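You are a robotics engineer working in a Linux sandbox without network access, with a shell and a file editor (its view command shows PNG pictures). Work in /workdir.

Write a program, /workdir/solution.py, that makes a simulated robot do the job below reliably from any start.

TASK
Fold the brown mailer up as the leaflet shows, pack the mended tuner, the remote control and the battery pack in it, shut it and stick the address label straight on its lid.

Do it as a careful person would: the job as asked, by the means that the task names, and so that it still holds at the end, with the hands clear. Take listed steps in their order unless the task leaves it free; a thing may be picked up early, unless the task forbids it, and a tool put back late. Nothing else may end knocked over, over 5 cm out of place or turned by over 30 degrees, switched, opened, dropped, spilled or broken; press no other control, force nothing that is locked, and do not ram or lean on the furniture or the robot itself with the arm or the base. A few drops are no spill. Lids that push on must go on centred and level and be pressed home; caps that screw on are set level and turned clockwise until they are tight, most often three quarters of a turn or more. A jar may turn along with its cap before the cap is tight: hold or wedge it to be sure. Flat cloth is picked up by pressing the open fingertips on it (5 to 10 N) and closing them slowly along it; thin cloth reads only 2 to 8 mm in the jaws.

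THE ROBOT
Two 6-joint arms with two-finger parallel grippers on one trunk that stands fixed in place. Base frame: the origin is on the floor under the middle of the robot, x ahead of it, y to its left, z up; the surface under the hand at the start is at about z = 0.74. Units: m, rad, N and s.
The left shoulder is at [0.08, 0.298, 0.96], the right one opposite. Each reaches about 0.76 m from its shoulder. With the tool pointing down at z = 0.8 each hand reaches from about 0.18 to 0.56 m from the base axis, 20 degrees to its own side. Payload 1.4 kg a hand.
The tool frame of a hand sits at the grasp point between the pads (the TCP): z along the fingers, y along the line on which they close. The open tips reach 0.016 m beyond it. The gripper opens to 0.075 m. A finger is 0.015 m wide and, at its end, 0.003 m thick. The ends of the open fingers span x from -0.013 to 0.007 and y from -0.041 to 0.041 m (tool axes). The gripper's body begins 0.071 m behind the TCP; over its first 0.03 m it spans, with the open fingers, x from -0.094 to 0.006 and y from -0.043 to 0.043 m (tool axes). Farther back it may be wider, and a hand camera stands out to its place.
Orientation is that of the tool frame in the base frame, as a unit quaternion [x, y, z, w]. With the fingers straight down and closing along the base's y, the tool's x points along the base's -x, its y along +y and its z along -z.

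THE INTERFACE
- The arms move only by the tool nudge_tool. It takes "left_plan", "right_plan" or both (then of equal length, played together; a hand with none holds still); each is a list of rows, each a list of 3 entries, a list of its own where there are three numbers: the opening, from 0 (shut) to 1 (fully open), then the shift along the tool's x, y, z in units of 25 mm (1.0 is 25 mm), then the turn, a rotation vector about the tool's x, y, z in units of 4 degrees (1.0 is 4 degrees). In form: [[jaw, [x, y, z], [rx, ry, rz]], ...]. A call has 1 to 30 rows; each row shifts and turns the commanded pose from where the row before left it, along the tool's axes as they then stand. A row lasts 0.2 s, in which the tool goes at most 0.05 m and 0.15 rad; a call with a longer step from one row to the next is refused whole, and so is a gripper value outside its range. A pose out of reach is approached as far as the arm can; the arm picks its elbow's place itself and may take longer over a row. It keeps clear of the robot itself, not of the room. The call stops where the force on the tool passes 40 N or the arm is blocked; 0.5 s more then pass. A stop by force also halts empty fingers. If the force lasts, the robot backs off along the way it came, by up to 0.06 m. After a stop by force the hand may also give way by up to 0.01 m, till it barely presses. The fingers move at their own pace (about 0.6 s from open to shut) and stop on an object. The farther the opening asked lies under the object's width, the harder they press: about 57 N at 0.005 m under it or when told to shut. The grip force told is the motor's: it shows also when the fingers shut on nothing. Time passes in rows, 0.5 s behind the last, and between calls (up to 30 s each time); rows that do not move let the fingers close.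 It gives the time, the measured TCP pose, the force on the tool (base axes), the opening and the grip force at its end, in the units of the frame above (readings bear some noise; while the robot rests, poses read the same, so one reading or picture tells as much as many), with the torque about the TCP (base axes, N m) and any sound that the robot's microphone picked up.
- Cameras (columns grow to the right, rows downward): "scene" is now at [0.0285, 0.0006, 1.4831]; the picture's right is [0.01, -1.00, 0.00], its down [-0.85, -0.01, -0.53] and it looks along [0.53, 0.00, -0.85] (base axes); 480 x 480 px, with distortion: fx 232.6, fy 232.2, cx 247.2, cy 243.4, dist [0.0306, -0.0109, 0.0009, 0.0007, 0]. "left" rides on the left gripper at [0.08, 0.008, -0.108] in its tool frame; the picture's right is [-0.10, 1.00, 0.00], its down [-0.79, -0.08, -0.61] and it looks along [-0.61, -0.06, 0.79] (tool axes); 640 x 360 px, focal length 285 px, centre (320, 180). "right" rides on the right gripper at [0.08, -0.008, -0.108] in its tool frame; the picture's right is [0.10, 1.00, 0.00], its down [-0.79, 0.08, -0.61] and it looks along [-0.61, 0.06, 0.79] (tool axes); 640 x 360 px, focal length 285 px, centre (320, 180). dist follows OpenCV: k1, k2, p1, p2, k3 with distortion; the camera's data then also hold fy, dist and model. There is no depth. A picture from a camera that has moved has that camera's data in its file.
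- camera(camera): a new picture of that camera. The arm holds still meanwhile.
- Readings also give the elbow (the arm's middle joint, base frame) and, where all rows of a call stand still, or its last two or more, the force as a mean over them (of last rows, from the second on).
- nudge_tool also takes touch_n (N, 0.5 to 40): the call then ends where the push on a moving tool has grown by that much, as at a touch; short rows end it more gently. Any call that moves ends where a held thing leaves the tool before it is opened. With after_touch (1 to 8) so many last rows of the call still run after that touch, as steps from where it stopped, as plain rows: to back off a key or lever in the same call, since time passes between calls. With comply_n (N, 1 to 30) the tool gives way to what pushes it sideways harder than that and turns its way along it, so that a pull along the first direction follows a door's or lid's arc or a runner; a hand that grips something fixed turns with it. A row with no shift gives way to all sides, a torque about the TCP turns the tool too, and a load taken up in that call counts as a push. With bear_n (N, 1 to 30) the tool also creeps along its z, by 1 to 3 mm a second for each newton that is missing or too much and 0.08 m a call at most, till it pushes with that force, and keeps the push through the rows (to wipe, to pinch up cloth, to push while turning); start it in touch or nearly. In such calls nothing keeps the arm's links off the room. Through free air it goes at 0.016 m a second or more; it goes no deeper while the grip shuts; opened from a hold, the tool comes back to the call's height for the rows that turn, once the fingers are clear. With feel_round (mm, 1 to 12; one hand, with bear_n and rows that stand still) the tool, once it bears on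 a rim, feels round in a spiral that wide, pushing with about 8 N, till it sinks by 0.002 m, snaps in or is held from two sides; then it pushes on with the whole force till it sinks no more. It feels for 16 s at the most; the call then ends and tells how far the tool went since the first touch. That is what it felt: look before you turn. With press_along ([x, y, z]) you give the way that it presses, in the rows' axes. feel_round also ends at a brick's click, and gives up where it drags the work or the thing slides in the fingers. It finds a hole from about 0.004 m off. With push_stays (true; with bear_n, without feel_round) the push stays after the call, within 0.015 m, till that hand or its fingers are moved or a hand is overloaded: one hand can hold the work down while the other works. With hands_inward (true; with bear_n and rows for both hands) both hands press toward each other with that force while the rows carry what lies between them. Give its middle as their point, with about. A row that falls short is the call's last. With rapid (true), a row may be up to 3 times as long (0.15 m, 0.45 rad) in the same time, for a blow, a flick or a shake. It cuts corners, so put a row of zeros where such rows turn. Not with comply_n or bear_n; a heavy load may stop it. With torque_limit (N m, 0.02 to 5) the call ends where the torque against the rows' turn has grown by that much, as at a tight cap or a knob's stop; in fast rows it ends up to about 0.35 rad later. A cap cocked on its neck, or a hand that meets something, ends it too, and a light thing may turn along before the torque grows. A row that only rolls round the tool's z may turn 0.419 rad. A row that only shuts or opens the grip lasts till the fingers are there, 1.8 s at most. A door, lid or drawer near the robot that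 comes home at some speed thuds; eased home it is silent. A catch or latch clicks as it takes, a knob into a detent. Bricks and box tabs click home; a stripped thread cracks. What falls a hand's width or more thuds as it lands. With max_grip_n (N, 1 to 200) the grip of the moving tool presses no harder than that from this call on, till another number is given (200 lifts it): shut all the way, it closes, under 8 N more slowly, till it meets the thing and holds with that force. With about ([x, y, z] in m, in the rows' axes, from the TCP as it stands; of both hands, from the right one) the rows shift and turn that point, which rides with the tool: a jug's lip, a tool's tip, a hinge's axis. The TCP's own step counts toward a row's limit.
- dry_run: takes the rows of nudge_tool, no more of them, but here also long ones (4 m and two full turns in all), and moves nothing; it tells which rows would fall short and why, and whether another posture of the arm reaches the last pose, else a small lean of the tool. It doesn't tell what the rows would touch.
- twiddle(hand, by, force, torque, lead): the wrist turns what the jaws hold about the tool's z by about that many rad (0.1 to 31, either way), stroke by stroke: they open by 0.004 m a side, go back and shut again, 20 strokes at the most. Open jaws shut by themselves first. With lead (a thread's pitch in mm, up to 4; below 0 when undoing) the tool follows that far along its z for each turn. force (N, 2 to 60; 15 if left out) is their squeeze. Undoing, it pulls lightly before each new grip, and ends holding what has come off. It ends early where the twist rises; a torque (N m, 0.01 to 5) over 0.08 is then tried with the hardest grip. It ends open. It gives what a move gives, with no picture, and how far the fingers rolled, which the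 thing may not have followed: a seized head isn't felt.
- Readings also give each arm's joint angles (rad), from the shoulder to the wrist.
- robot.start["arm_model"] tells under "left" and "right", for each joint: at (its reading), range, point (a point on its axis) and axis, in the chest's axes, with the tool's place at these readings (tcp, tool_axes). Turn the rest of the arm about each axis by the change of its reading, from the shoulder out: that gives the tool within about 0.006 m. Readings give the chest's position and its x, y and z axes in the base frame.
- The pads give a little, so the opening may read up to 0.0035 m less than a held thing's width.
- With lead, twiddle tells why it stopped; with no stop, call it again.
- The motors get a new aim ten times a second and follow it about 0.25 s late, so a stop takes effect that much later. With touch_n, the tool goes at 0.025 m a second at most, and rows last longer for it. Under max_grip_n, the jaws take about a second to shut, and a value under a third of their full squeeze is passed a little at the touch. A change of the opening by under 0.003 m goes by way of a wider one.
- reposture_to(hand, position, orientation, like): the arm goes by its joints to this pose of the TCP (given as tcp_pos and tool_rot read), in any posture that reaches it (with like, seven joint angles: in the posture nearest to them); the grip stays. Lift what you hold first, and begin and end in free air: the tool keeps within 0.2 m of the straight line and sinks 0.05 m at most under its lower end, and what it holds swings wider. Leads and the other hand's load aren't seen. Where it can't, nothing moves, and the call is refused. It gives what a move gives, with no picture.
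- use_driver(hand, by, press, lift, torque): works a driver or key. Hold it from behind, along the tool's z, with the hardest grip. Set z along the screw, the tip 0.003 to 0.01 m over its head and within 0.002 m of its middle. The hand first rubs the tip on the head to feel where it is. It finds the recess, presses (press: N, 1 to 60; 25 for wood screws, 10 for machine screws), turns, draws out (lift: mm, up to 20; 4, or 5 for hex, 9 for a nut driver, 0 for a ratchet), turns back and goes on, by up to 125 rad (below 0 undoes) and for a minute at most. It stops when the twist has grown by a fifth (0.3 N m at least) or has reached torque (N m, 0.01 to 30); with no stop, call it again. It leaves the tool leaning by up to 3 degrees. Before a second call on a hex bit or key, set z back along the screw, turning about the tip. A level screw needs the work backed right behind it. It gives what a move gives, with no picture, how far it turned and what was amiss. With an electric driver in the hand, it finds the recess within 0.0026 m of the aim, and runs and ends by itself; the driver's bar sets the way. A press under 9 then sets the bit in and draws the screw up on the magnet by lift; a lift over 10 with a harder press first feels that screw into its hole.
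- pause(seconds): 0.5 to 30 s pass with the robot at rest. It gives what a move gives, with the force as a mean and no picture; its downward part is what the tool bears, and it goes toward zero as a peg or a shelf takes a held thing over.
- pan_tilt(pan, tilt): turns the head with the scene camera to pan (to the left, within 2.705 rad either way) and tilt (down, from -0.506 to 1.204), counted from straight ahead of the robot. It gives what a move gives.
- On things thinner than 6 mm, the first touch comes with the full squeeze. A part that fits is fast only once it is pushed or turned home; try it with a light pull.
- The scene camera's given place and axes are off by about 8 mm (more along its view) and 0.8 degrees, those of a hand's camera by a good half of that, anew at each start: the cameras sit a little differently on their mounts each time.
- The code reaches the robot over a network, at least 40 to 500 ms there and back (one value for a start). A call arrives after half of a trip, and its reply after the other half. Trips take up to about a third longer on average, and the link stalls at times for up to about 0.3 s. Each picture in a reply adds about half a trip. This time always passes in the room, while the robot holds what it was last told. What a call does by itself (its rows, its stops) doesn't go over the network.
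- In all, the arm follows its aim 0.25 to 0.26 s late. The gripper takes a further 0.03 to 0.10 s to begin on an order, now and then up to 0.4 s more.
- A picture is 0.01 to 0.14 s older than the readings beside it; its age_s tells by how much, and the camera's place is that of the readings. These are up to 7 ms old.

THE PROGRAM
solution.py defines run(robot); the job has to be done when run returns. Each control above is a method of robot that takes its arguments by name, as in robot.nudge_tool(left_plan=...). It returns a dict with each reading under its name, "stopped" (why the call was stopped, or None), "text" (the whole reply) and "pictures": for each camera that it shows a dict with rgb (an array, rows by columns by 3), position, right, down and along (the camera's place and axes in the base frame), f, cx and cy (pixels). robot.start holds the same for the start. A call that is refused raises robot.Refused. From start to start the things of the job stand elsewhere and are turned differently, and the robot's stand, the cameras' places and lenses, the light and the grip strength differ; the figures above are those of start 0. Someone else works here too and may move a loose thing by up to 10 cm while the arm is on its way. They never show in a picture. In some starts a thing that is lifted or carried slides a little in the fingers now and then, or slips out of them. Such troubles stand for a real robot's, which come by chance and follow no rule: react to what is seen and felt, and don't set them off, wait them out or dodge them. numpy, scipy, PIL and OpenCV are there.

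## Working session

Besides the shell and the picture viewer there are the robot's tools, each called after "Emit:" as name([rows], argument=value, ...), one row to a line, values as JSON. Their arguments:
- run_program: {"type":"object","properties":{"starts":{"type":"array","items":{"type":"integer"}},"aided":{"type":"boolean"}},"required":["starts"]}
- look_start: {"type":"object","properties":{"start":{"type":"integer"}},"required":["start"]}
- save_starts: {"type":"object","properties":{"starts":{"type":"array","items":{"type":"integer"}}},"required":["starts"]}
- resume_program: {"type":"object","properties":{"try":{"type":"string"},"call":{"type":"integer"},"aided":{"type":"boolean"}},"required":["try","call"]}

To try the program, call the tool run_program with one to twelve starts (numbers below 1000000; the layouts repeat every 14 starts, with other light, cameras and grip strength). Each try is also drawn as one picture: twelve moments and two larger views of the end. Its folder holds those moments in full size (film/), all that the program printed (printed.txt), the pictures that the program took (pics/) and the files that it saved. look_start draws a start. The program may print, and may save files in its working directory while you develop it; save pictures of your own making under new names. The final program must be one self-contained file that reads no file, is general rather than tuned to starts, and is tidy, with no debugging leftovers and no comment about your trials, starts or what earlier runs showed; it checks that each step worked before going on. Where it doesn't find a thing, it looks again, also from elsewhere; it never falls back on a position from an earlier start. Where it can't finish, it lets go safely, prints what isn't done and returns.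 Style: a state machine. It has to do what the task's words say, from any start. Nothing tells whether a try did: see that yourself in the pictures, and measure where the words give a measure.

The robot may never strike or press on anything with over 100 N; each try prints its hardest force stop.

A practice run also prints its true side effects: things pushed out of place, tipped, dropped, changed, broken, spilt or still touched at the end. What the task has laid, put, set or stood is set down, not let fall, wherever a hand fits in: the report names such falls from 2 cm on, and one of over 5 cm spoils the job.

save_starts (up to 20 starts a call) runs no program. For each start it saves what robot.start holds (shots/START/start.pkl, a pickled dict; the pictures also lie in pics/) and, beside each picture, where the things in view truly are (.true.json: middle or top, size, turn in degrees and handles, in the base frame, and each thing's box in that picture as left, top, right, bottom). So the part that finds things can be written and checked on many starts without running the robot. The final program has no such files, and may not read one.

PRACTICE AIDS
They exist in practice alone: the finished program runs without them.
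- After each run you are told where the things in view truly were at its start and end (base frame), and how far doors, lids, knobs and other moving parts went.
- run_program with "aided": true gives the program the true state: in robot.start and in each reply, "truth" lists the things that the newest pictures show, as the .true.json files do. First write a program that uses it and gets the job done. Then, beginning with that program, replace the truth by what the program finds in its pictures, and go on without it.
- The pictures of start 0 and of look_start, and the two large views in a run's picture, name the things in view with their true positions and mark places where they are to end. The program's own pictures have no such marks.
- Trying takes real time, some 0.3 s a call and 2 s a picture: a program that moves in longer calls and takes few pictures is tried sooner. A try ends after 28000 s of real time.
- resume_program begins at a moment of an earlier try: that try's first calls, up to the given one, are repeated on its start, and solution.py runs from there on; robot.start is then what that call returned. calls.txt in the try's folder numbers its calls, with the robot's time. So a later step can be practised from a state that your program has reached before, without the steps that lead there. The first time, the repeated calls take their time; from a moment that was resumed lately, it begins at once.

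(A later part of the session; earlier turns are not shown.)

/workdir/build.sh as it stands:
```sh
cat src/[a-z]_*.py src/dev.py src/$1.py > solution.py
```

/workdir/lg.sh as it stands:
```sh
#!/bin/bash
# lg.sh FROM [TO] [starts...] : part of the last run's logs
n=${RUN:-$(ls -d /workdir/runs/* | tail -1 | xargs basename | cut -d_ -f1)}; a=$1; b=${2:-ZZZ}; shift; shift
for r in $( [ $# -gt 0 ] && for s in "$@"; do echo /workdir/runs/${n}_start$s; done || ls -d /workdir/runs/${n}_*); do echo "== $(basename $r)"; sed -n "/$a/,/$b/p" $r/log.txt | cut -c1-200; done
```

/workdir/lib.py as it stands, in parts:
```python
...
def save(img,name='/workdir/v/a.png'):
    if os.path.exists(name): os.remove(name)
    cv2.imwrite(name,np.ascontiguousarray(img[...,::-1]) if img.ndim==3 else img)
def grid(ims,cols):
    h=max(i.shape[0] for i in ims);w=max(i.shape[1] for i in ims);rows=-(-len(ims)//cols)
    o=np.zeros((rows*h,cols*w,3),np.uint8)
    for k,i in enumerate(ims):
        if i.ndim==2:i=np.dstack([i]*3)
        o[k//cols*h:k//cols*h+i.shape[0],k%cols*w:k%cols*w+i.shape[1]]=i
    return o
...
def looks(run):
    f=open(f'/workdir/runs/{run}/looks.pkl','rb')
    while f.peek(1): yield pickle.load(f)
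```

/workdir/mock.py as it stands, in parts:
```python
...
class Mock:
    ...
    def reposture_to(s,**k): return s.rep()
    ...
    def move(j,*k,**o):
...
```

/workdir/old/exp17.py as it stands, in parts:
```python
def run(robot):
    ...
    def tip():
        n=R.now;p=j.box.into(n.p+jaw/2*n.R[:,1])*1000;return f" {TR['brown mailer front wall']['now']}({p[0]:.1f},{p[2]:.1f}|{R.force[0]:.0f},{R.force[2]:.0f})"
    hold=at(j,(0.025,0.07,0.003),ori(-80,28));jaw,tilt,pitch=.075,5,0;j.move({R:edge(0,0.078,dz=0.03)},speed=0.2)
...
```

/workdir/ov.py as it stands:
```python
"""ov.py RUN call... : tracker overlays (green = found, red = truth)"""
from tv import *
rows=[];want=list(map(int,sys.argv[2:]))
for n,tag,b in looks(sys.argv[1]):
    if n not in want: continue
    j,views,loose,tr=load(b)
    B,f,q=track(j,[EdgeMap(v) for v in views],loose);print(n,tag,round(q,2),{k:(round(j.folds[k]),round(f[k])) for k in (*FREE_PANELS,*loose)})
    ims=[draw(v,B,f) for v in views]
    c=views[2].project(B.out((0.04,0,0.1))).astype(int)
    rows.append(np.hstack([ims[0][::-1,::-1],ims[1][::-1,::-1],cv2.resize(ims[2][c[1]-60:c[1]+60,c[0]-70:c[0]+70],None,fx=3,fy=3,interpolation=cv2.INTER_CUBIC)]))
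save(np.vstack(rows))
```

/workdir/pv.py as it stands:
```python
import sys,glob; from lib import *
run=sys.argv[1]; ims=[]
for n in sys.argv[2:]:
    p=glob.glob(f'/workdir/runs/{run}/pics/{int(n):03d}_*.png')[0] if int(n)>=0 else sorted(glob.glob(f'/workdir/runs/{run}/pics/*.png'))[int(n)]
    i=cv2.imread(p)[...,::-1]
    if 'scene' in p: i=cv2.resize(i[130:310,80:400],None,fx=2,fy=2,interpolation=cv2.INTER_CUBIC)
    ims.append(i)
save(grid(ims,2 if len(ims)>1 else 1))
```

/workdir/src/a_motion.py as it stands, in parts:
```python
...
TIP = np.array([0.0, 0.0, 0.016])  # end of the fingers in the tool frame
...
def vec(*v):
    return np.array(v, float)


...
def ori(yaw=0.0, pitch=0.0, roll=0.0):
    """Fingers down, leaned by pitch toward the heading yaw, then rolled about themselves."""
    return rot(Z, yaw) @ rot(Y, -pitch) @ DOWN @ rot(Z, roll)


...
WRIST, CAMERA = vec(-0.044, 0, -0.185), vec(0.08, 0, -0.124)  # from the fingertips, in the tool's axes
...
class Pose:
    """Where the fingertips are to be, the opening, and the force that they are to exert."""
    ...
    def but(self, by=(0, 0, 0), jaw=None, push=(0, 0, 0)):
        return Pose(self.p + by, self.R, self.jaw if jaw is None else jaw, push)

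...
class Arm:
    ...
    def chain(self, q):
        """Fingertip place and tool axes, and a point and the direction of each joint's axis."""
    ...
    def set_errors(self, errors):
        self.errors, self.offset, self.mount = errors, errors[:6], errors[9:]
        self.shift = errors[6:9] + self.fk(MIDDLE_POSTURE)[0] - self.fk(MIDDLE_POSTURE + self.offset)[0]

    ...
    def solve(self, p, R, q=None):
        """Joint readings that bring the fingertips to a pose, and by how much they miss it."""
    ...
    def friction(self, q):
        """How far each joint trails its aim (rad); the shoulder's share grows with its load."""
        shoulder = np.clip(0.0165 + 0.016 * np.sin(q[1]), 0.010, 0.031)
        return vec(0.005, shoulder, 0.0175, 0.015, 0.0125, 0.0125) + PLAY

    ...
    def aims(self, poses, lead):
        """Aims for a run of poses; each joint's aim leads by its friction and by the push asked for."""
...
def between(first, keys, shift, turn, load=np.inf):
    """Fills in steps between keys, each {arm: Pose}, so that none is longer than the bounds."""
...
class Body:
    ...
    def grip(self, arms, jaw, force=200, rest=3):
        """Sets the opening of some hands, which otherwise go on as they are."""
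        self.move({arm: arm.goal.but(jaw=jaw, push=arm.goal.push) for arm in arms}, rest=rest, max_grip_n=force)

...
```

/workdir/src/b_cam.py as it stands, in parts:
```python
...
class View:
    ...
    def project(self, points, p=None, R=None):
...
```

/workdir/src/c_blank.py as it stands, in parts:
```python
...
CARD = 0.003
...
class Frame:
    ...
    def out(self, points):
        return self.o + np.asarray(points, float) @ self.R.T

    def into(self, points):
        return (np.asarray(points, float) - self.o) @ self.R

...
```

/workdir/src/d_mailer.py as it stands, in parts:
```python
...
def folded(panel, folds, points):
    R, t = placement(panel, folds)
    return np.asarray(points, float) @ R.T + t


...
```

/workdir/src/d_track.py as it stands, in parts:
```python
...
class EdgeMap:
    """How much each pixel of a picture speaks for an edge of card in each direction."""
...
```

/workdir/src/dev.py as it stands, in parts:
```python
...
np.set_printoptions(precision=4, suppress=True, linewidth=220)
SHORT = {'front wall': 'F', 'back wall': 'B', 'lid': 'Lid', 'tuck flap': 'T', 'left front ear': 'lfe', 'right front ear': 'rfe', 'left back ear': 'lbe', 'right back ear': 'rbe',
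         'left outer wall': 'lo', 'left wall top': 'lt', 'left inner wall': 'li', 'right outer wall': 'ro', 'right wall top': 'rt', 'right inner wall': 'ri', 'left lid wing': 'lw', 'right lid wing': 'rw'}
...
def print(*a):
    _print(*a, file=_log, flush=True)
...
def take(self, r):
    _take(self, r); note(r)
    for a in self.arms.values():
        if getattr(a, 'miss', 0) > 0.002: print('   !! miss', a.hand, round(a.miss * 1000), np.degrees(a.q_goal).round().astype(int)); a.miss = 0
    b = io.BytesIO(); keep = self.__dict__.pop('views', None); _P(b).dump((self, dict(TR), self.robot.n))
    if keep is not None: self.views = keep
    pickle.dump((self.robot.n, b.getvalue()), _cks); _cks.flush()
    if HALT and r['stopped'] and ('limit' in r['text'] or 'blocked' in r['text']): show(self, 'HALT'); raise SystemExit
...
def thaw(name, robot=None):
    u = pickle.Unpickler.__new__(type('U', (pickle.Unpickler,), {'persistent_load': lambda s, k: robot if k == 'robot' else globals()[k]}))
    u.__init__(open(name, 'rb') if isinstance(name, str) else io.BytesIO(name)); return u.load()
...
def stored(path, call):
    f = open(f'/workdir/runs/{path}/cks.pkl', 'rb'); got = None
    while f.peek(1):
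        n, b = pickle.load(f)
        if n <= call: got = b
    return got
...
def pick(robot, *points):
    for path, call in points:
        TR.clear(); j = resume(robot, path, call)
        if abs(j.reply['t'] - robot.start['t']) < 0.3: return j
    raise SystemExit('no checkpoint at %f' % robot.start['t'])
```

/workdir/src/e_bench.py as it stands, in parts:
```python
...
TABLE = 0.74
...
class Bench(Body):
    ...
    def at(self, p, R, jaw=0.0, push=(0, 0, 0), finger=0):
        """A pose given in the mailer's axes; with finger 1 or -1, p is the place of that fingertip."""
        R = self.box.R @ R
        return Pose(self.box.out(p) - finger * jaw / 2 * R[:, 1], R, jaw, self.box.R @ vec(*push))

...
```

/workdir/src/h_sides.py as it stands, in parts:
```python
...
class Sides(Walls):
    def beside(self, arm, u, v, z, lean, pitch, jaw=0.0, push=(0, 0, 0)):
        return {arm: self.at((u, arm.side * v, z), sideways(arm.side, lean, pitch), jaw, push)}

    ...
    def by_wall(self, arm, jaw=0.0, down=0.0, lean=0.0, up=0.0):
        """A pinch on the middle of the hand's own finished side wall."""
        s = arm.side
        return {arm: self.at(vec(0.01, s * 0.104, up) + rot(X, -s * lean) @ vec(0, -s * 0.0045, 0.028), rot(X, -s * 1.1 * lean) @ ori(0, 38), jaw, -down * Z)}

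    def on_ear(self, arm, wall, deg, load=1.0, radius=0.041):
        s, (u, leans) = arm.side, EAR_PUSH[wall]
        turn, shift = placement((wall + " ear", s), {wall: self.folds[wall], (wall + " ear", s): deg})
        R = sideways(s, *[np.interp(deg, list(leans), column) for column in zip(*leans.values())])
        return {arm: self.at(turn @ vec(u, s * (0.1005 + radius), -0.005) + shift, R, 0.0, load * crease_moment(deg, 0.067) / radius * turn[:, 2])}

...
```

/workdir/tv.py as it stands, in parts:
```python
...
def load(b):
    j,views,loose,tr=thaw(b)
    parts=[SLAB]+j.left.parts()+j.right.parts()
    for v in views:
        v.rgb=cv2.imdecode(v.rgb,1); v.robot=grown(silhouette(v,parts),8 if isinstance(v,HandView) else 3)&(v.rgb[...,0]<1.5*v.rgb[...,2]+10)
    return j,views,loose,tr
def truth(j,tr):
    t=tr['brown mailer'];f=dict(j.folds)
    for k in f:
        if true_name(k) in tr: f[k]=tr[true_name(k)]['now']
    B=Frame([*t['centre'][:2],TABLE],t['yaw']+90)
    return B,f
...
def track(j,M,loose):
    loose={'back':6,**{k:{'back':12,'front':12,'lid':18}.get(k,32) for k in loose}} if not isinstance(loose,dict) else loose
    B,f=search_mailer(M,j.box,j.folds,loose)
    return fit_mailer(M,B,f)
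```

```bash
cd /workdir && python3 ov.py 096_start0 557 563 664; cp v/a.png v/b.png; python3 pv.py 096_start0 -10 -9 -5 -1
```

```text
557 press_lid+10 0.4 {'front': (88, 90), 'back': (89, 82), 'lid': (90, 100), 'tuck': (90, 92), ('wing', 1): (90, 90), ('wing', -1): (90, 90)}
563 drag+13 0.37 {'front': (90, 91), 'back': (81, 76), 'lid': (100, 102), 'tuck': (93, 94), ('wing', 1): (90, 90), ('wing', -1): (90, 90)}
664 label_on_lid+4 0.44 {'front': (90, 90), 'back': (85, 85), 'lid': (94, 93), 'tuck': (92, 92), ('wing', 1): (90, 90), ('wing', -1): (90, 90)}
```

View /workdir/v/a.png

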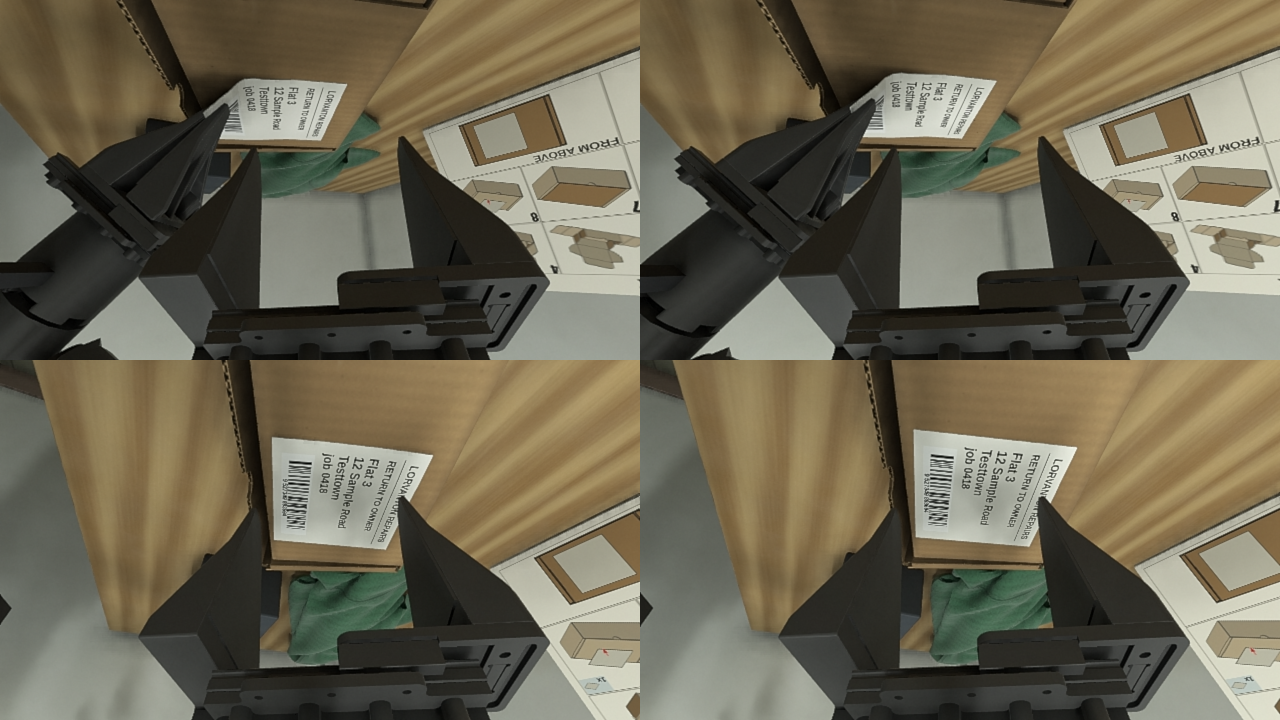

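View /workdir/v/b.png

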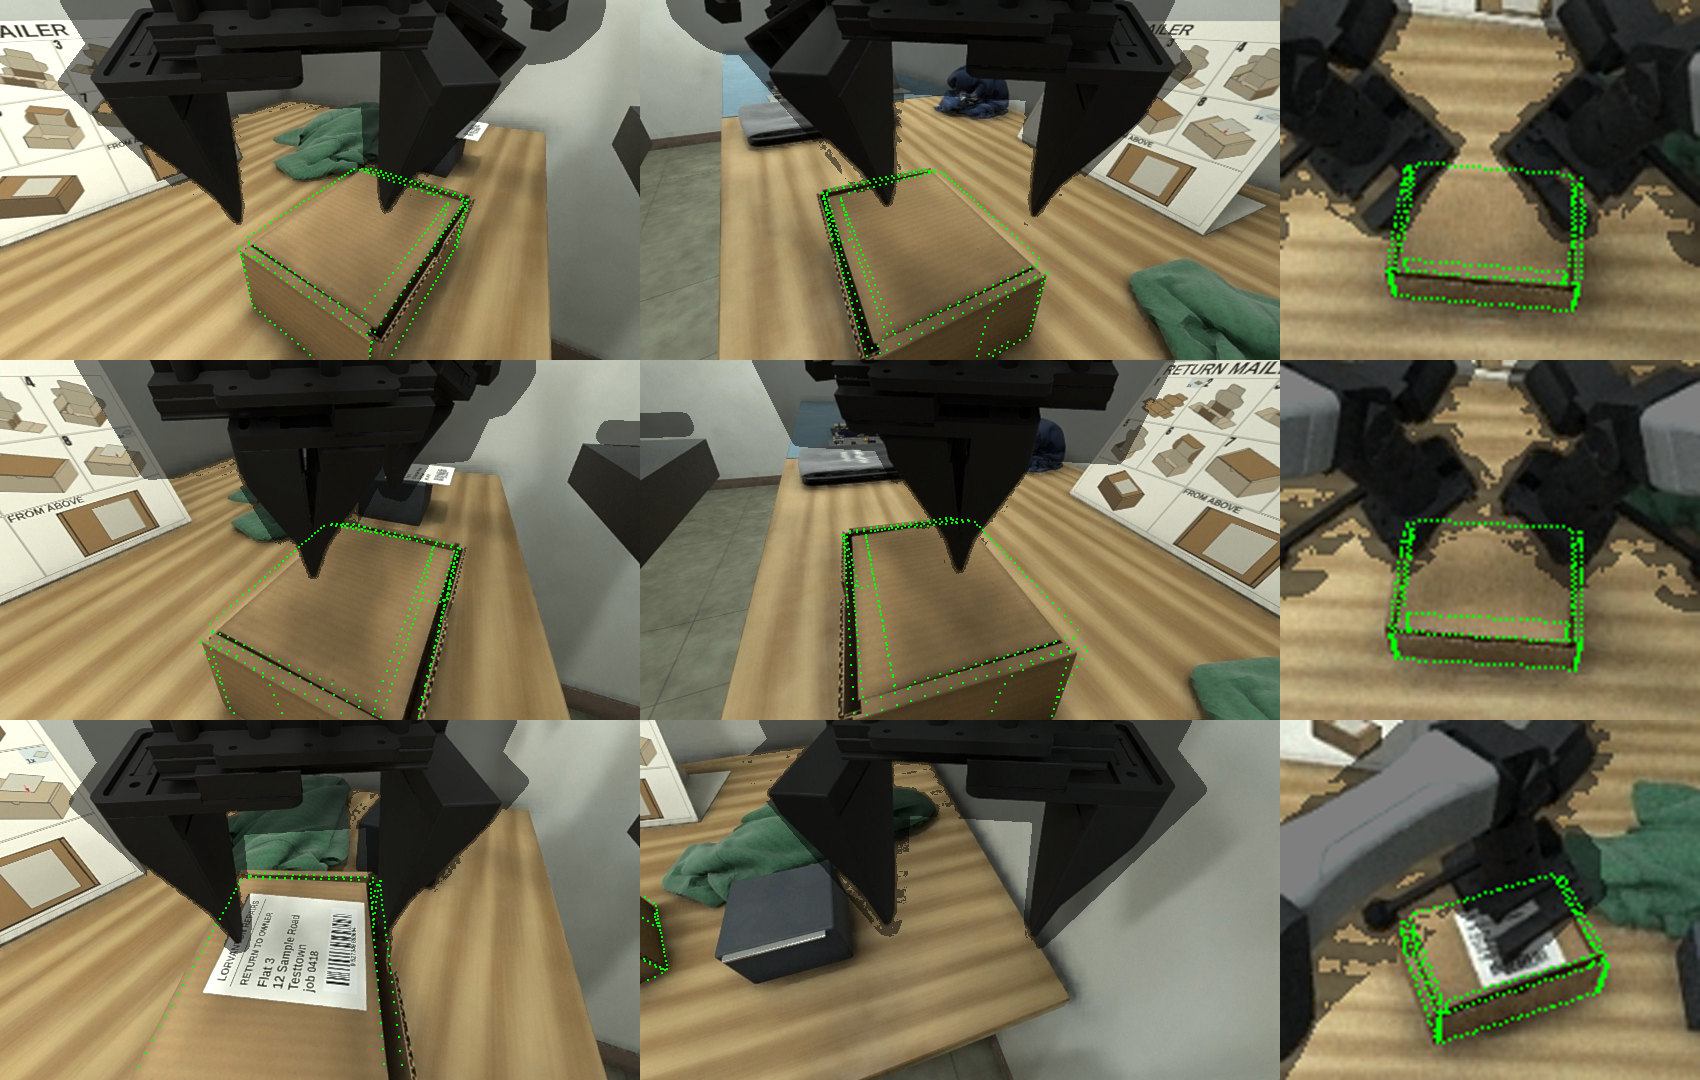

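```bash
cd /workdir && RUN=091 bash lg.sh "## hold_right" "ZZZ" 6 | grep -v "fold_ear" | cut -c1-170; RUN=091 bash lg.sh "roll_side+16" ZZZ 5 | cut -c1-230 | tail -14; for s in 0 5 10 12; do RUN=091 bash lg.sh "## hold_right" "## change" $s | grep -v LOOK | grep -oE "^#[0-9]+ [a-z_]+\+[0-9]+| [FB]=[0-9]+" | tr -d '\n' | sed 's/#/\n/g' | grep "=" | cut -d' ' -f2- | tr '\n' ';'; echo; done
```

```text
== 091_start6
## hold_right_ears call 153 t 265
#178 hold_right_ears+5: (438,36)y5  | re(6,-1,2)F(-3,-3,-1)
   LOOK#182 hold_right_ears+6 q0.36 0.5s mv(9,3,-1) err(6,2,-1.6) B=67/64 rw=-3/1
#183 hold_right_ears+7: (438,36)y5  | re(9,0,4)F(-1,1,2)
#184 hold_right_ears+8: (438,36)y5 B=62 rbe=84 | re(11,-5,6)F(-3,-4,2)w7.2
#185 hold_right_ears+9: (438,36)y5 rbe=86 | re(9,-5,1)F(2,1,8)w7.0
#186 hold_right_ears+10: (437,37)y5  | le(-1,2,-4)F(-1,0,-1)
#187 hold_right_ears+11: (437,37)y5  | le(2,0,-2)F(0,0,-1)
## square_back_wall call 187 t 317
#188 square_back_wall+7: (437,37)y5  | le(-2,-1,-7)F(-5,-1,1)
   LOOK#192 square_back_wall+8 q0.43 0.5s mv(-7,-3,2) err(-1,-1,-0.0) F=93/92 B=61/62
#193 square_back_wall+10: (437,37)y5  | le(-2,-1,-9)F(-8,-1,0)
#194 square_back_wall+11: (436,37)y5 B=88 rbe=84 lw=7 | le(0,2,-12)F(5,1,-2)w5.5
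   LOOK#198 square_back_wall+14 q0.47 0.4s mv(-1,0,-0) err(-0,-1,-0.3) B=87/88 lw=-3/6
#199 square_back_wall+18: (436,37)y6 F=88 rfe=87 lw=5 | re(10,-2,2)F(-2,-1,8)w7.0
#200 square_back_wall+19: (436,36)y5 rfe=91 rbe=90 lw=6 | re(10,1,2)F(-3,-2,8)w2.1
#201 square_back_wall+21: (436,36)y5 lw=3 | le(-2,1,-6)F(4,1,-1) re(10,0,2)F(-3,-1,10)w2.1
#202 square_back_wall+22: (436,36)y5  | le(-3,-1,-3)F(-4,0,0)
   LOOK#206 square_back_wall+23 q0.43 0.6s mv(-2,1,0) err(-2,1,0.2) F=92 B=86/89 lw=-1/3
## roll_left_side call 206 t 342
The hand's aim could not be set: it found no way there; nothing moved
   !! left hand out of reach, approached as far as the arm can: row 15 (row 15: the arm would meet the robot's body; short by 0.003 m and 0.0 rad)
#232 raise_side+8: (439,36)y4  | le(0,2,6)F(-4,-2,0)
   LOOK#236 raise_side+9 q0.40 0.4s mv(2,3,0) err(1,2,0.5) 
#237 raise_side+10: (436,32)y4 t14 rfe=87 rbe=89 ro=14 | re(3,-4,0)F(2,2,4)w2.0
#238 raise_side+11: (436,32)y4 t14  | le(-2,4,1)F(-1,1,2)
#239 raise_side+12: (435,26)y7 rfe=96 rbe=93 lo=35 lt=4 li=2 ro=0 | le(5,4,5)F(1,3,2) re(7,-8,2)F(-4,-4,11)w2.2
   LOOK#243 raise_side+14 q0.40 0.5s mv(-6,-14,3) err(-0,-3,0.3) lo=38/35
#244 raise_side+16: (435,26)y7 lo=89 lt=0 li=0 | le(2,0,5)F(1,1,-4)
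#245 raise_side+17: (435,26)y7 lo=52 | le(5,4,0)F(-2,0,2)
#246 roll_side+15: (435,26)y7 lo=53 | le(0,2,2)F(1,-1,-4)
   LOOK#250 roll_side+16 q0.39 0.4s mv(-0,2,-0) err(-0,-1,0.3) lo=54/54
#251 roll_side+17: (435,26)y7 lfe=98 lbe=93 lo=90 lt=60 li=14 | le(2,6,-2)F(0,2,-1)
   LOOK#255 roll_side+19 q0.44 0.3s mv(3,-0,0) err(3,-1,0.4) F=93 lt=59/61
#256 roll_side+20: (435,26)y7 F=76 lfe=93 lt=44 li=79 | le(4,0,3)F(-2,3,2)
#257 roll_side+21: (435,26)y7 lfe=90 lt=32 li=110 | le(3,-9,21)F(-2,0,11)
#258 roll_side+22: (435,26)y7 F=78 rfe=94 lt=33 li=113 | le(4,-7,21)F(-2,0,10)
## FAILED the inner wall did not come down against the ears
== 091_start5
   LOOK#250 roll_side+16 q0.51 0.5s mv(2,-0,-0) err(-0,0,-0.0) lo=52/52
#251 roll_side+17: (444,-37)y1 lo=90 lt=68 li=12 | le(-2,5,-5)F(0,2,-2)
   LOOK#255 roll_side+19 q0.47 0.6s mv(0,0,-0) err(-0,1,-0.2) lt=63/68
#256 roll_side+20: (444,-37)y1 lt=99 li=23 | le(-1,-1,-1)F(-4,4,3)
#257 roll_side+21: (445,-37)y1 lt=70 li=104 | le(-1,-2,10)F(3,-2,6)w13.0
#258 roll_side+22: (445,-37)y1 lfe=90 li=111 | le(0,0,10)F(0,-1,5)w9.0
#259 latch_side+8: (445,-37)y1 li=104 | le(1,-3,10)F(0,0,6)w12.8
   LOOK#263 latch_side+9 q0.44 0.4s mv(-0,-1,1) err(-2,0,0.4) 
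   !! stopped in row 6 (right hand): the force on the tool passed its limit at 40 N (the readings are from after the stop); the commanded pose is now the measured one
#264 latch_side+10: (450,-37)y0 F=88 li=110 | le(0,0,0)F(0,1,0)w10.4
## FAILED the arms were stopped: stopped in row 6 (right hand): the force on the tool passed its limit at 40 N (the readings are from after the stop); the commanded pose is now the measured one
fold_ear+11 B=61;hold_right_ears+8 B=60;hold_right_ears+10 F=92;square_back_wall+11 B=85;square_back_wall+17 B=90;roll_side+21 B=91;leave_wall+2 F=85;
fold_ear+10 B=72;fold_ear+11 B=65;hold_right_ears+8 B=62;square_back_wall+11 B=86;square_back_wall+17 B=90;latch_side+10 F=88;
fold_ear+10 B=70;fold_ear+11 B=65;hold_right_ears+8 B=63;square_back_wall+11 B=85;square_back_wall+17 B=88;square_back_wall+17 B=92;square_back_wall+18 F=88;leave_wall+2 F=84;
fold_ear+10 B=70;fold_ear+11 B=65;hold_right_ears+8 B=63;square_back_wall+11 B=88;square_back_wall+17 B=90;fold_ear+7 B=91;let_go+3 F=90;leave_wall+2 F=84;
```

```bash
cd /workdir && cat > /tmp/t2.py <<'E'
import sys; sys.path.insert(0,'/workdir')
from tv import *
for r in sys.argv[1:]:
    o=[];on=False
    for n,tag,b in looks(r):
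        on|=tag=='raise_front_wall+27'
        if not on: continue
        if tag.startswith('change'): break
        j,views,loose,tr=load(b);j.folds['front']=89
        B,f,q=track(j,[EdgeMap(v) for v in views],(*loose,'front'))
        t=tr.get('brown mailer front wall',{}).get('now')
        e=tr.get('brown mailer left front ear') or tr.get('brown mailer right front ear');m=tr.get('brown mailer')
        if t is None and e and m and not m['tilt']:
            s=1 if 'left' in e['name'] else -1;T=Frame([*m['centre'][:2],TABLE],m['yaw']+90);c=T.into(vec(*e['centre']))
            t=-min(range(70,100),key=lambda a:np.linalg.norm(folded(('front ear',s),{'front':a,('front ear',s):e['now']},(-0.1008,s*0.1308,CARD/2))-c))
        o.append(f"{tag[:6]}{tag[tag.index('+'):]}:{f['front']:.0f}/{t}")
    print(r,' '.join(o))
E
python3 /tmp/t2.py 091_start0 091_start5 091_start6 091_start10 091_start12
```

```text
091_start0 raise_+27:89/86.7 fold_e+8:92/90.3 fold_e+13:89/90.4 fold_e+8:91/90.5 fold_e+13:92/90.7 hold_r+6:94/90.7 square+8:91/91.7 square+14:92/91.0 square+14:92/91.3 square+23:93/92.1 fold_e+8:94/92.1 fold_e+13:94/-91 fold_e+8:92/-91 fold_e+13:95/None raise_+9:92/92.1 raise_+14:90/91.1 roll_s+16:91/91.1 roll_s+19:95/91.1 latch_+9:93/91.0
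091_start5 raise_+27:91/88.7 fold_e+8:92/91.3 fold_e+13:92/91.6 fold_e+8:91/91.6 fold_e+13:92/91.9 hold_r+6:92/92.0 square+8:91/92.1 square+14:91/92.1 square+14:92/92.1 square+23:92/90.1 fold_e+8:91/90.1 fold_e+13:91/-90 fold_e+8:90/90.2 fold_e+13:99/90.2 raise_+9:90/90.2 raise_+14:91/90.3 roll_s+16:90/90.4 roll_s+19:94/90.4 latch_+9:91/90.4
091_start6 raise_+27:94/86.3 fold_e+8:93/92.3 fold_e+13:86/92.1 fold_e+8:91/92.1 fold_e+13:91/92.1 hold_r+6:85/92.1 square+8:93/92.1 square+14:92/-93 square+23:92/-89 fold_e+8:91/88.3 fold_e+13:88/-87 fold_e+8:88/-88 fold_e+13:89/-88 raise_+9:88/88.2 raise_+14:90/-76 roll_s+16:76/-76 roll_s+19:78/-76
091_start10 raise_+27:88/86.5 fold_e+8:96/90.6 fold_e+13:91/90.7 fold_e+8:93/90.8 fold_e+13:91/90.9 hold_r+6:94/91.0 square+8:92/91.2 square+14:92/91.5 square+14:91/89.4 square+14:90/89.5 square+23:91/88.7 fold_e+8:90/88.7 fold_e+13:87/88.7 fold_e+8:89/88.7 fold_e+13:90/88.7 raise_+9:89/88.7 raise_+14:90/88.7 roll_s+16:89/88.7 roll_s+19:92/88.7 latch_+9:89/88.3
091_start12 raise_+27:89/88.5 fold_e+8:92/91.3 fold_e+13:91/91.4 fold_e+8:94/91.5 fold_e+13:91/91.5 hold_r+6:93/91.6 square+8:93/92.1 square+14:92/91.7 square+14:92/91.8 square+23:93/91.1 fold_e+8:93/91.1 fold_e+13:93/-90 fold_e+8:91/-91 fold_e+13:92/-92 raise_+9:91/91.1 raise_+14:91/91.0 roll_s+16:91/91.0 roll_s+19:94/91.0 latch_+9:91/90.6
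```

```bash
cd /workdir && cat > lk.py <<'E'
"""lk.py RUN:call:lrs ... : plain pictures of looks"""
from tv import *
ims=[]
for a in sys.argv[1:]:
    r,c,w=a.split(':')
    for n,tag,b in looks(r):
        if n==int(c):
            j,views,loose,tr=load(b);c=views[2].project(j.box.out((0.02,0,0.05))).astype(int)
            for k in w: ims.append(np.clip(255*({'l':views[0].rgb[::-1,::-1],'r':views[1].rgb[::-1,::-1],'s':cv2.resize(views[2].rgb[c[1]-45:c[1]+45,c[0]-80:c[0]+80],None,fx=4,fy=4,interpolation=cv2.INTER_CUBIC)}[k]/255.)**0.7,0,255).astype(np.uint8))
            break
save(grid(ims,2))
E
python3 lk.py 091_start6:236:rs 091_start6:243:rs
```

```text
(no output)
```

View /workdir/v/a.png

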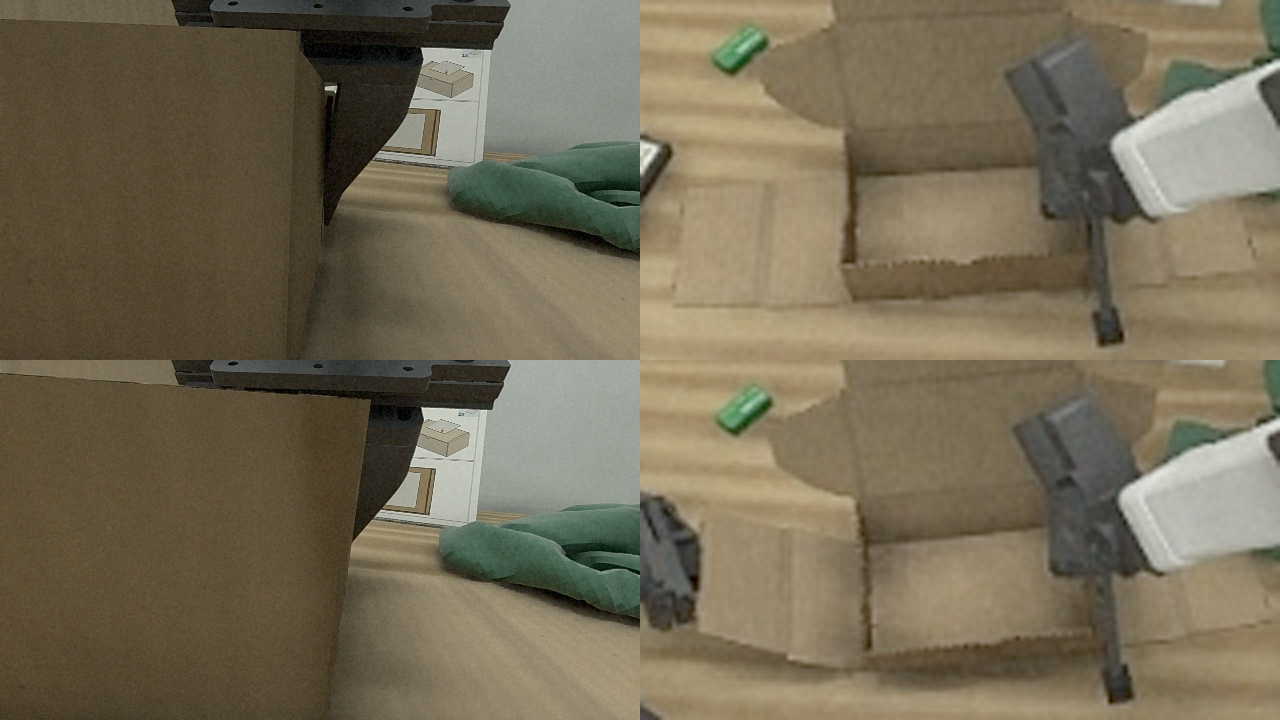

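```bash
cd /workdir && cat > /tmp/t3.py <<'E'
import sys; sys.path.insert(0,'/workdir')
from lib import *
def cks(r):
    f=open(f'/workdir/runs/{r}/cks.pkl','rb')
    while f.peek(1):
        n,b=pickle.load(f); yield n,thaw(b)[0]
D={}
for r in sys.argv[1:]:
    free={}
    for l in open(f'/workdir/runs/{r}/log.txt'):
        m=re.match(r'#(\d+) (\w+\+\d+):',l)
        if m and re.match(r'park|measure_arms|drag\+12|drag\+18|bend_wing\+4|hold_down\+1|take_wing\+2|fold_ear\+7|fold_ear\+9|fold_ear\+11|raise_side\+8|hold_right_ears\+5|square_back_wall\+7|square_back_wall\+22|raise_front_wall\+14|raise_front_wall\+25|let_up|leave_wall',m[2]): free[int(m[1])]=(l,m[2])
    last={}
    for n,j in cks(r):
        for a in j.both:
            if n in free and f' {a.hand[0]}e(' in free[n][0]:
                D.setdefault((r,a.hand),[]).append(np.array([a.q-a.q_goal,a.way,a.friction(a.q_goal),a.q_goal,np.full(6,free[n][1].startswith('measure'))]))
pickle.dump(D,open('/tmp/fr.pkl','wb'))
for k,v in D.items():
    v=np.array(v);o=[]
    for i in range(6):
        A=np.c_[np.ones(len(v)),v[:,1,i]];c=np.linalg.lstsq(A,v[:,0,i],rcond=None)[0];o.append('%5.1f %5.1f (%.1f)'%(*c*1e3,np.std(v[:,0,i]-A@c)*1e3))
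    print(k[0][9:],k[1][0],len(v),' | '.join(o))
E
python3 /tmp/t3.py 091_start0 091_start5 091_start6 091_start9 091_start10 091_start12
```

```text
0 l 25  -1.8   3.6 (3.1) |   1.2   7.0 (6.3) |   0.6   4.5 (4.7) |   3.7   2.1 (4.1) |   1.9  -0.6 (4.5) |  -1.4   3.9 (3.6)
0 r 33  -0.5   5.6 (2.8) |   3.1   5.1 (5.3) |   2.1   4.2 (6.0) |   4.4   5.8 (10.0) |  -0.1   0.6 (3.6) |  -2.8   6.1 (5.0)
5 l 23  -0.6   3.7 (2.9) |   4.7   5.8 (5.0) |  -2.7   6.1 (8.1) |   6.1   7.5 (6.6) |   1.3  -1.2 (3.3) |  -2.0   2.1 (3.4)
5 r 24  -0.7   3.5 (3.0) |   3.5   3.2 (5.2) |   5.0   1.5 (6.3) |  -2.0   0.0 (5.2) |  -1.3   0.7 (4.5) |  -2.4   2.8 (2.9)
6 l 23   0.6   4.8 (4.9) |  -4.5   4.8 (13.1) |   4.9   0.9 (8.8) |  -1.2   2.0 (8.8) |   5.7   4.6 (8.1) |   3.8   3.0 (4.8)
6 r 24   0.4   3.5 (2.7) |   2.2   5.5 (7.1) |  -8.3   0.8 (21.0) |   2.7   1.9 (13.6) |   5.8   6.7 (7.0) |  -5.6   2.1 (9.2)
9 l 12   0.6   6.5 (3.5) |   1.0   4.1 (5.2) |   4.9   2.8 (6.0) |   1.1   0.7 (5.8) |   1.7   1.5 (4.1) |  -1.3   4.8 (4.1)
9 r 14   0.9   4.3 (4.2) |   1.4   4.8 (6.2) |   5.7   4.8 (10.6) |  -0.3   6.6 (7.3) |  -0.0   1.8 (3.8) |   1.1   2.3 (2.4)
10 l 24  -2.1   2.0 (10.8) |  -4.6   4.7 (16.8) |   2.9   1.8 (10.6) |  -3.7   4.7 (8.5) |   3.8   2.4 (7.5) |   3.2   2.5 (8.2)
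10 r 30  -0.2   2.8 (3.4) |   4.4   4.4 (4.6) |   2.5   4.2 (5.1) |   2.2   6.1 (5.1) |   0.7   1.0 (4.5) |  -2.3   3.9 (3.4)
12 l 24   0.6   3.4 (2.4) |   2.4   5.0 (3.7) |   1.5   2.6 (4.0) |   2.9   5.6 (4.3) |   1.8   0.2 (3.6) |  -0.1   2.8 (2.5)
12 r 30  -1.4   2.9 (4.2) |   1.7   4.2 (5.4) |   2.8   2.7 (4.6) |   3.8   3.2 (5.7) |  -0.8   2.3 (5.1) |  -2.8   2.4 (3.5)
```

```bash
cd /workdir && python3 - <<'E'
import pickle,numpy as np
D=pickle.load(open('/tmp/fr.pkl','rb'))
for k in [('091_start6','right'),('091_start6','left'),('091_start10','left')]:
    v=np.array(D[k]); print(k); 
    for i in (1,2,3): print((v[:,0,i]*1e3).round().astype(int).tolist())
E
grep -h -A1 "!! [^m]\|aim could" runs/091_start*/log.txt runs/09[2-6]*/log.txt | grep -v heard | cut -c1-260 | grep -A1 "out of reach\|stopped\|aim could"
```

```text
('091_start6', 'right')
[10, 2, 5, 3, 12, 9, 3, 3, -3, 14, -4, 9, 14, 0, 17, 3, -16, -13, 0, -12, 17, -5, -7, 4]
[-1, 4, 4, 8, -4, -2, 9, 7, -1, -3, -1, 0, 3, 0, 4, -9, 15, -21, -31, -29, -79, -49, -31, 0]
[1, -5, 2, -8, 6, 1, -3, -10, -4, -3, 1, 1, -3, -1, 2, 2, -19, 10, 14, 27, 40, 19, 23, -23]
('091_start6', 'left')
[5, 0, 7, -3, 8, 5, 5, -2, -6, -1, -6, 4, 11, -2, 21, 14, -4, -10, -25, -25, -23, -31, -31]
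[7, 5, 0, 7, 0, 3, 1, 7, 1, 7, -3, 2, 6, 3, -16, -7, -11, 6, 17, 21, 14, 17, 19]
[-5, -3, 1, -1, 4, 1, 0, -3, 3, 9, 4, 0, -6, 3, 21, 17, 4, -15, -11, -14, -11, -13, -10]
('091_start10', 'left')
[18, -1, 7, 5, 8, 4, 5, 5, -3, 4, -1, 3, 7, 17, 4, 4, 14, -17, -32, -30, -42, -39, -33, 1]
[-15, 8, 1, -1, -4, 3, 7, -4, -3, 16, -14, 3, 1, 1, 6, 6, -25, -5, 17, 17, 22, 7, 13, 1]
[10, -6, 4, 1, 8, -2, -1, -2, 6, -4, 13, 3, 8, -15, -2, 0, -14, -21, -19, -18, -18, -6, -6, 2]
   !! left hand out of reach, approached as far as the arm can: row 16 (row 16: the arm would meet the robot's body; short by 0.004 m and 0.017 rad)
#207 fold_ear+7: (443,15)y7 t1  | le(2,1,3)F(1,0,0)
--
   !! stopped in row 1 (left hand): the held thing left the tool; the commanded pose is now the measured one
#264 latch_side+10: (446,2)y7 lt=77 li=102 | le(-7,3,6)F(0,0,1)w10.9
--
   !! stopped in row 8 (right hand): the held thing left the tool; the commanded pose is now the measured one
   !! stopped in row 2 (right hand): the held thing left the tool; the commanded pose is now the measured one
#339 roll_side+21: (423,87)y-1 rfe=90 rt=69 ri=111 | re(-2,-1,6)F(2,2,4)w9.5
--
The hand's aim could not be set: it found no way there; nothing moved
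   !! left hand out of reach, approached as far as the arm can: row 15 (row 15: the arm would meet the robot's body; short by 0.015 m and 0.035 rad)
#211 fold_ear+7: (437,2)y8  | le(18,8,2)F(3,1,-3)
--
   !! stopped in row 1 (left hand): the held thing left the tool; the commanded pose is now the measured one
   !! stopped in row 8 (left hand): the held thing left the tool; the commanded pose is now the measured one
#271 latch_side+11: (448,-5)y5 lt=60 li=119 | le(-2,-3,8)F(-2,0,17)w11.2
--
   !! stopped in row 8 (right hand): the held thing left the tool; the commanded pose is now the measured one
   !! stopped in row 2 (right hand): the held thing left the tool; the commanded pose is now the measured one
#339 roll_side+21: (422,78)y0 rt=74 ri=105 | re(-2,-1,5)F(2,2,0)w12.2
--
   !! stopped in row 8 (left hand): the held thing left the tool; the commanded pose is now the measured one
#259 roll_side+21: (435,-47)y3 lfe=90 lt=66 li=113 | le(-1,1,5)F(2,-3,1)w11.0
--
   !! stopped in row 6 (right hand): the held thing left the tool; the commanded pose is now the measured one
#336 latch_side+10: (423,40)y0  | re(-9,0,-1)F(1,2,-2)w10.8
--
   !! stopped in row 6 (right hand): the force on the tool passed its limit at 40 N (the readings are from after the stop); the commanded pose is now the measured one
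#264 latch_side+10: (450,-37)y0 F=88 li=110 | le(0,0,0)F(0,1,0)w10.4
--
   !! stopped in row 12 (left hand): the held thing left the tool; the commanded pose is now the measured one
#142 raise_front_wall+19: (432,29)y-8 t13 F=13 B=93 Lid=-1 lo=0 ro=1 rw=-7 | le(2,0,5)F(1,2,3) re(-5,0,-8)F(-8,3,2)w2.0
--
The hand's aim could not be set: it found no way there; nothing moved
   !! left hand out of reach, approached as far as the arm can: row 15 (row 15: the arm would meet the robot's body; short by 0.003 m and 0.0 rad)
#208 fold_ear+7: (436,36)y5  | le(6,3,2)F(2,0,-3)
--
   !! stopped in row 6 (left hand): the force on the tool passed its limit at 40 N (the readings are from after the stop); the commanded pose is now the measured one
#427 shove+5: (418,-54)y39  | le(0,0,0)F(-5,4,1)
```

```bash
cd /workdir && cat > /tmp/t4.py <<'E'
import sys; sys.path.insert(0,'/workdir')
from lib import *
for r,n in (('091_start0',205),('091_start6',206),('091_start10',209),('091_start5',206),('091_start12',206)):
    L=[l for l in open(f'/workdir/runs/{r}/log.txt') if l.startswith('## roll_left')][0];n=int(L.split()[3])
    j=thaw(stored(r,n))[0];a=j.left
    st=between({a:a.goal},[j.beside(a,0.0,0.18,0.07,50,15),j.on_ear(a,'front',-15,0,0.08),j.on_ear(a,'front',-30,0,0.075)],0.03,0.1,2.5)
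    A=a.aims([s[a] for s in st+st[-1:]],1);a.set_errors(np.zeros(15));p=A[-1];tip=p.p+p.R@TIP;q=a.solve(tip,p.R)[0];pts=a.chain(q)[2]
    print(r,len(A),np.degrees(q).round(),'cam',tip+p.R@CAMERA,'wrist',tip+p.R@WRIST,'j4',pts[3],'j5',pts[4])
E
python3 /tmp/t4.py
cat > src/exp66.py <<'E'
def run(robot):
    j=pick(robot,('095_start0',483));r=j.right
    def sync(a,p,R,tag):
        t=j.reply['t'];q=[b.q.copy() for b in j.both];t0=time.time()
        try:
            j.take(j.robot.reposture_to(hand=a.hand,position=list(map(float,p)),orientation=list(map(float,Rotation.from_matrix(R).as_quat())),like=j.reply[a.hand+'_joint angles']));a.sent=Pose(p,R,a.sent.jaw)
            print(tag,'ok',round(j.reply['t']-t,2),round(time.time()-t0,1),[((b.q-x)*1e3).round() for b,x in zip(j.both,q)],r.force,r.width)
        except robot.Refused as e: print(tag,'refused',e,round(time.time()-t0,1))
    def here(a): return np.array(j.reply[a.hand+'_tcp_pos']),Rotation.from_quat(j.reply[a.hand+'_tool_rot']).as_matrix()
    j.move({r: j.at((-0.04, -0.22, 0.13), ori(0, 38), 0.04)}, speed=0.2)
    j.move({r: j.by_wall(r, 0.045)[r].but(j.box.R @ vec(-0.02, 0, 0.075))},j.by_wall(r, 0.03), speed=0.1)
    sync(r,*here(r),'astride open')
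    j.grip([r],0.0,40);sync(r,*here(r),'pinch')
    j.move(j.by_wall(r,down=10));sync(j.left,*here(j.left),'other while pushing')
    sync(r,r.sent.p,r.sent.R,'push aim')
    sync(r,*here(r),'push here')
    j.move(j.by_wall(r,down=10))
E
bash build.sh exp66
```

```text
091_start0 15 [  4.  16. 163. -40.  56.  35.] cam [0.1864 0.1982 0.8418] wrist [0.2634 0.2866 0.9149] j4 [0.2167 0.2885 0.9694] j5 [0.2947 0.2829 0.9389]
091_start6 15 [ -2.  15. 161. -31.  53.  22.] cam [0.187  0.2315 0.8339] wrist [0.2671 0.3088 0.9159] j4 [0.2263 0.3057 0.975 ] j5 [0.3008 0.3084 0.9366]
091_start10 15 [  6.  16. 166. -45.  56.  39.] cam [0.178  0.19   0.8433] wrist [0.2536 0.2808 0.9149] j4 [0.2046 0.2845 0.9674] j5 [0.2835 0.2761 0.9403]
091_start5 15 [ 10.  20. 155. -34.  56.  37.] cam [0.2049 0.1795 0.8434] wrist [0.2924 0.2615 0.9119] j4 [0.2481 0.2676 0.968 ] j5 [0.3241 0.2546 0.9348]
091_start12 15 [ 13.  20. 155. -35.  60.  41.] cam [0.2081 0.1626 0.8451] wrist [0.2927 0.2472 0.9143] j4 [0.2472 0.2564 0.9689] j5 [0.3231 0.2388 0.9382]
```

Emit:
resume_program(try="095_start0", call=483, aided=true)

```text
start 0: the program ran to its end; ended at 692 s after 10 calls; force stops 0; side effects: parcel right side is still touched; parcel right inner is still touched; picture: runs/097_start0/film.png
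truly, at the start (base frame, m): brown mailer middle [0.385, 0.107, 0.741], turned -63.0 degrees; mended tuner middle [0.776, 0.331, 0.749], turned -32.0 degrees; brown mailer inside top [0.389, 0.109, 0.743], turned -63.0 degrees; remote control middle [0.377, 0.381, 0.748], turned -113.0 degrees; battery pack middle [0.595, 0.393, 0.748], turned 91.0 degrees; address label middle [0.394, -0.341, 0.815], turned -92.0 degrees; brown mailer left wall top middle [0.304, 0.268, 0.741], turned to 0.0 degrees (shut 90.0, open 0.0); brown mailer left inner wall middle [0.286, 0.303, 0.741], turned to 0.0 degrees (shut 90.0, open 0.0); brown mailer left outer wall middle [0.322, 0.232, 0.741], turned to 0.0 degrees (shut 90.0, open 0.0); brown mailer front wall middle [0.296, 0.062, 0.741], turned to 0.0 degrees (shut 90.0, open 0.0); brown mailer left front ear middle [0.239, 0.177, 0.741], turned to -0.0 degrees (shut 90.0, open 0.0); brown mailer right front ear middle [0.355, -0.052, 0.741], turned to -0.0 degrees (shut 90.0, open 0.0); brown mailer left back ear middle [0.416, 0.267, 0.741], turned to 0.0 degrees (shut 90.0, open 0.0); brown mailer right outer wall middle [0.449, -0.018, 0.741], turned to -0.0 degrees (shut 90.0, open 0.0); brown mailer right wall top middle [0.467, -0.053, 0.741], turned to 0.0 degrees (shut 90.0, open 0.0); brown mailer back wall middle [0.475, 0.153, 0.741], turned to -0.0 degrees (shut 90.0, open 0.0)
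truly, at the end (base frame, m): brown mailer middle [0.416, -0.05, 0.741], turned -51.0 degrees; mended tuner middle [0.423, -0.015, 0.752], turned -51.0 degrees; brown mailer inside top [0.419, -0.048, 0.743], turned -51.0 degrees; remote control middle [0.391, -0.072, 0.751], turned -140.0 degrees; battery pack middle [0.47, -0.074, 0.751], turned 38.0 degrees; address label middle [0.394, -0.341, 0.815], turned -92.0 degrees; brown mailer right outer wall middle [0.482, -0.13, 0.778], turned to 89.9 degrees (shut 90.0, open 0.0); brown mailer right inner wall middle [0.478, -0.125, 0.779], turned to 92.3 degrees (shut 90.0, open 0.0); brown mailer right front ear middle [0.45, -0.152, 0.779], turned to 89.6 degrees (shut 90.0, open 0.0); brown mailer right wall top middle [0.48, -0.128, 0.815], turned to 88.1 degrees (shut 90.0, open 0.0); brown mailer right back ear middle [0.51, -0.103, 0.779], turned to 89.6 degrees (shut 90.0, open 0.0); brown mailer front wall middle [0.364, -0.093, 0.778], turned to 84.4 degrees (shut 90.0, open 0.0); brown mailer back wall middle [0.469, -0.008, 0.778], turned to 84.5 degrees (shut 90.0, open 0.0); brown mailer right lid wing middle [0.56, -0.087, 0.875], turned to 1.0 degrees (shut 90.0, open 0.0); brown mailer lid middle [0.485, 0.006, 0.874], turned to -10.8 degrees (shut 90.0, open 0.0); brown mailer left inner wall middle [0.355, 0.024, 0.779], turned to 89.9 degrees (shut 90.0, open 0.0)
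truly, parts that move: brown mailer left wall top turns from 90 (shut) to 0 (open) degrees: 0 at the start, 0 to 0 on the way, 0 at the end; brown mailer left inner wall turns from 90 (shut) to 0 (open) degrees: 0 at the start, 0 to 89.9 on the way, 89.9 at the end; brown mailer left outer wall turns from 90 (shut) to 0 (open) degrees: 0 at the start, 0 to 0 on the way, 0 at the end; brown mailer front wall turns from 90 (shut) to 0 (open) degrees: 0 at the start, 0 to 84.4 on the way, 84.4 at the end; brown mailer left front ear turns from 90 (shut) to 0 (open) degrees: -0 at the start, -0 to 89.5 on the way, 89.5 at the end; brown mailer right front ear turns from 90 (shut) to 0 (open) degrees: -0 at the start, -0 to 89.6 on the way, 89.6 at the end; brown mailer left back ear turns from 90 (shut) to 0 (open) degrees: 0 at the start, 0 to 0 on the way, 0 at the end; brown mailer right outer wall turns from 90 (shut) to 0 (open) degrees: -0 at the start, -0 to 89.9 on the way, 89.9 at the end
```

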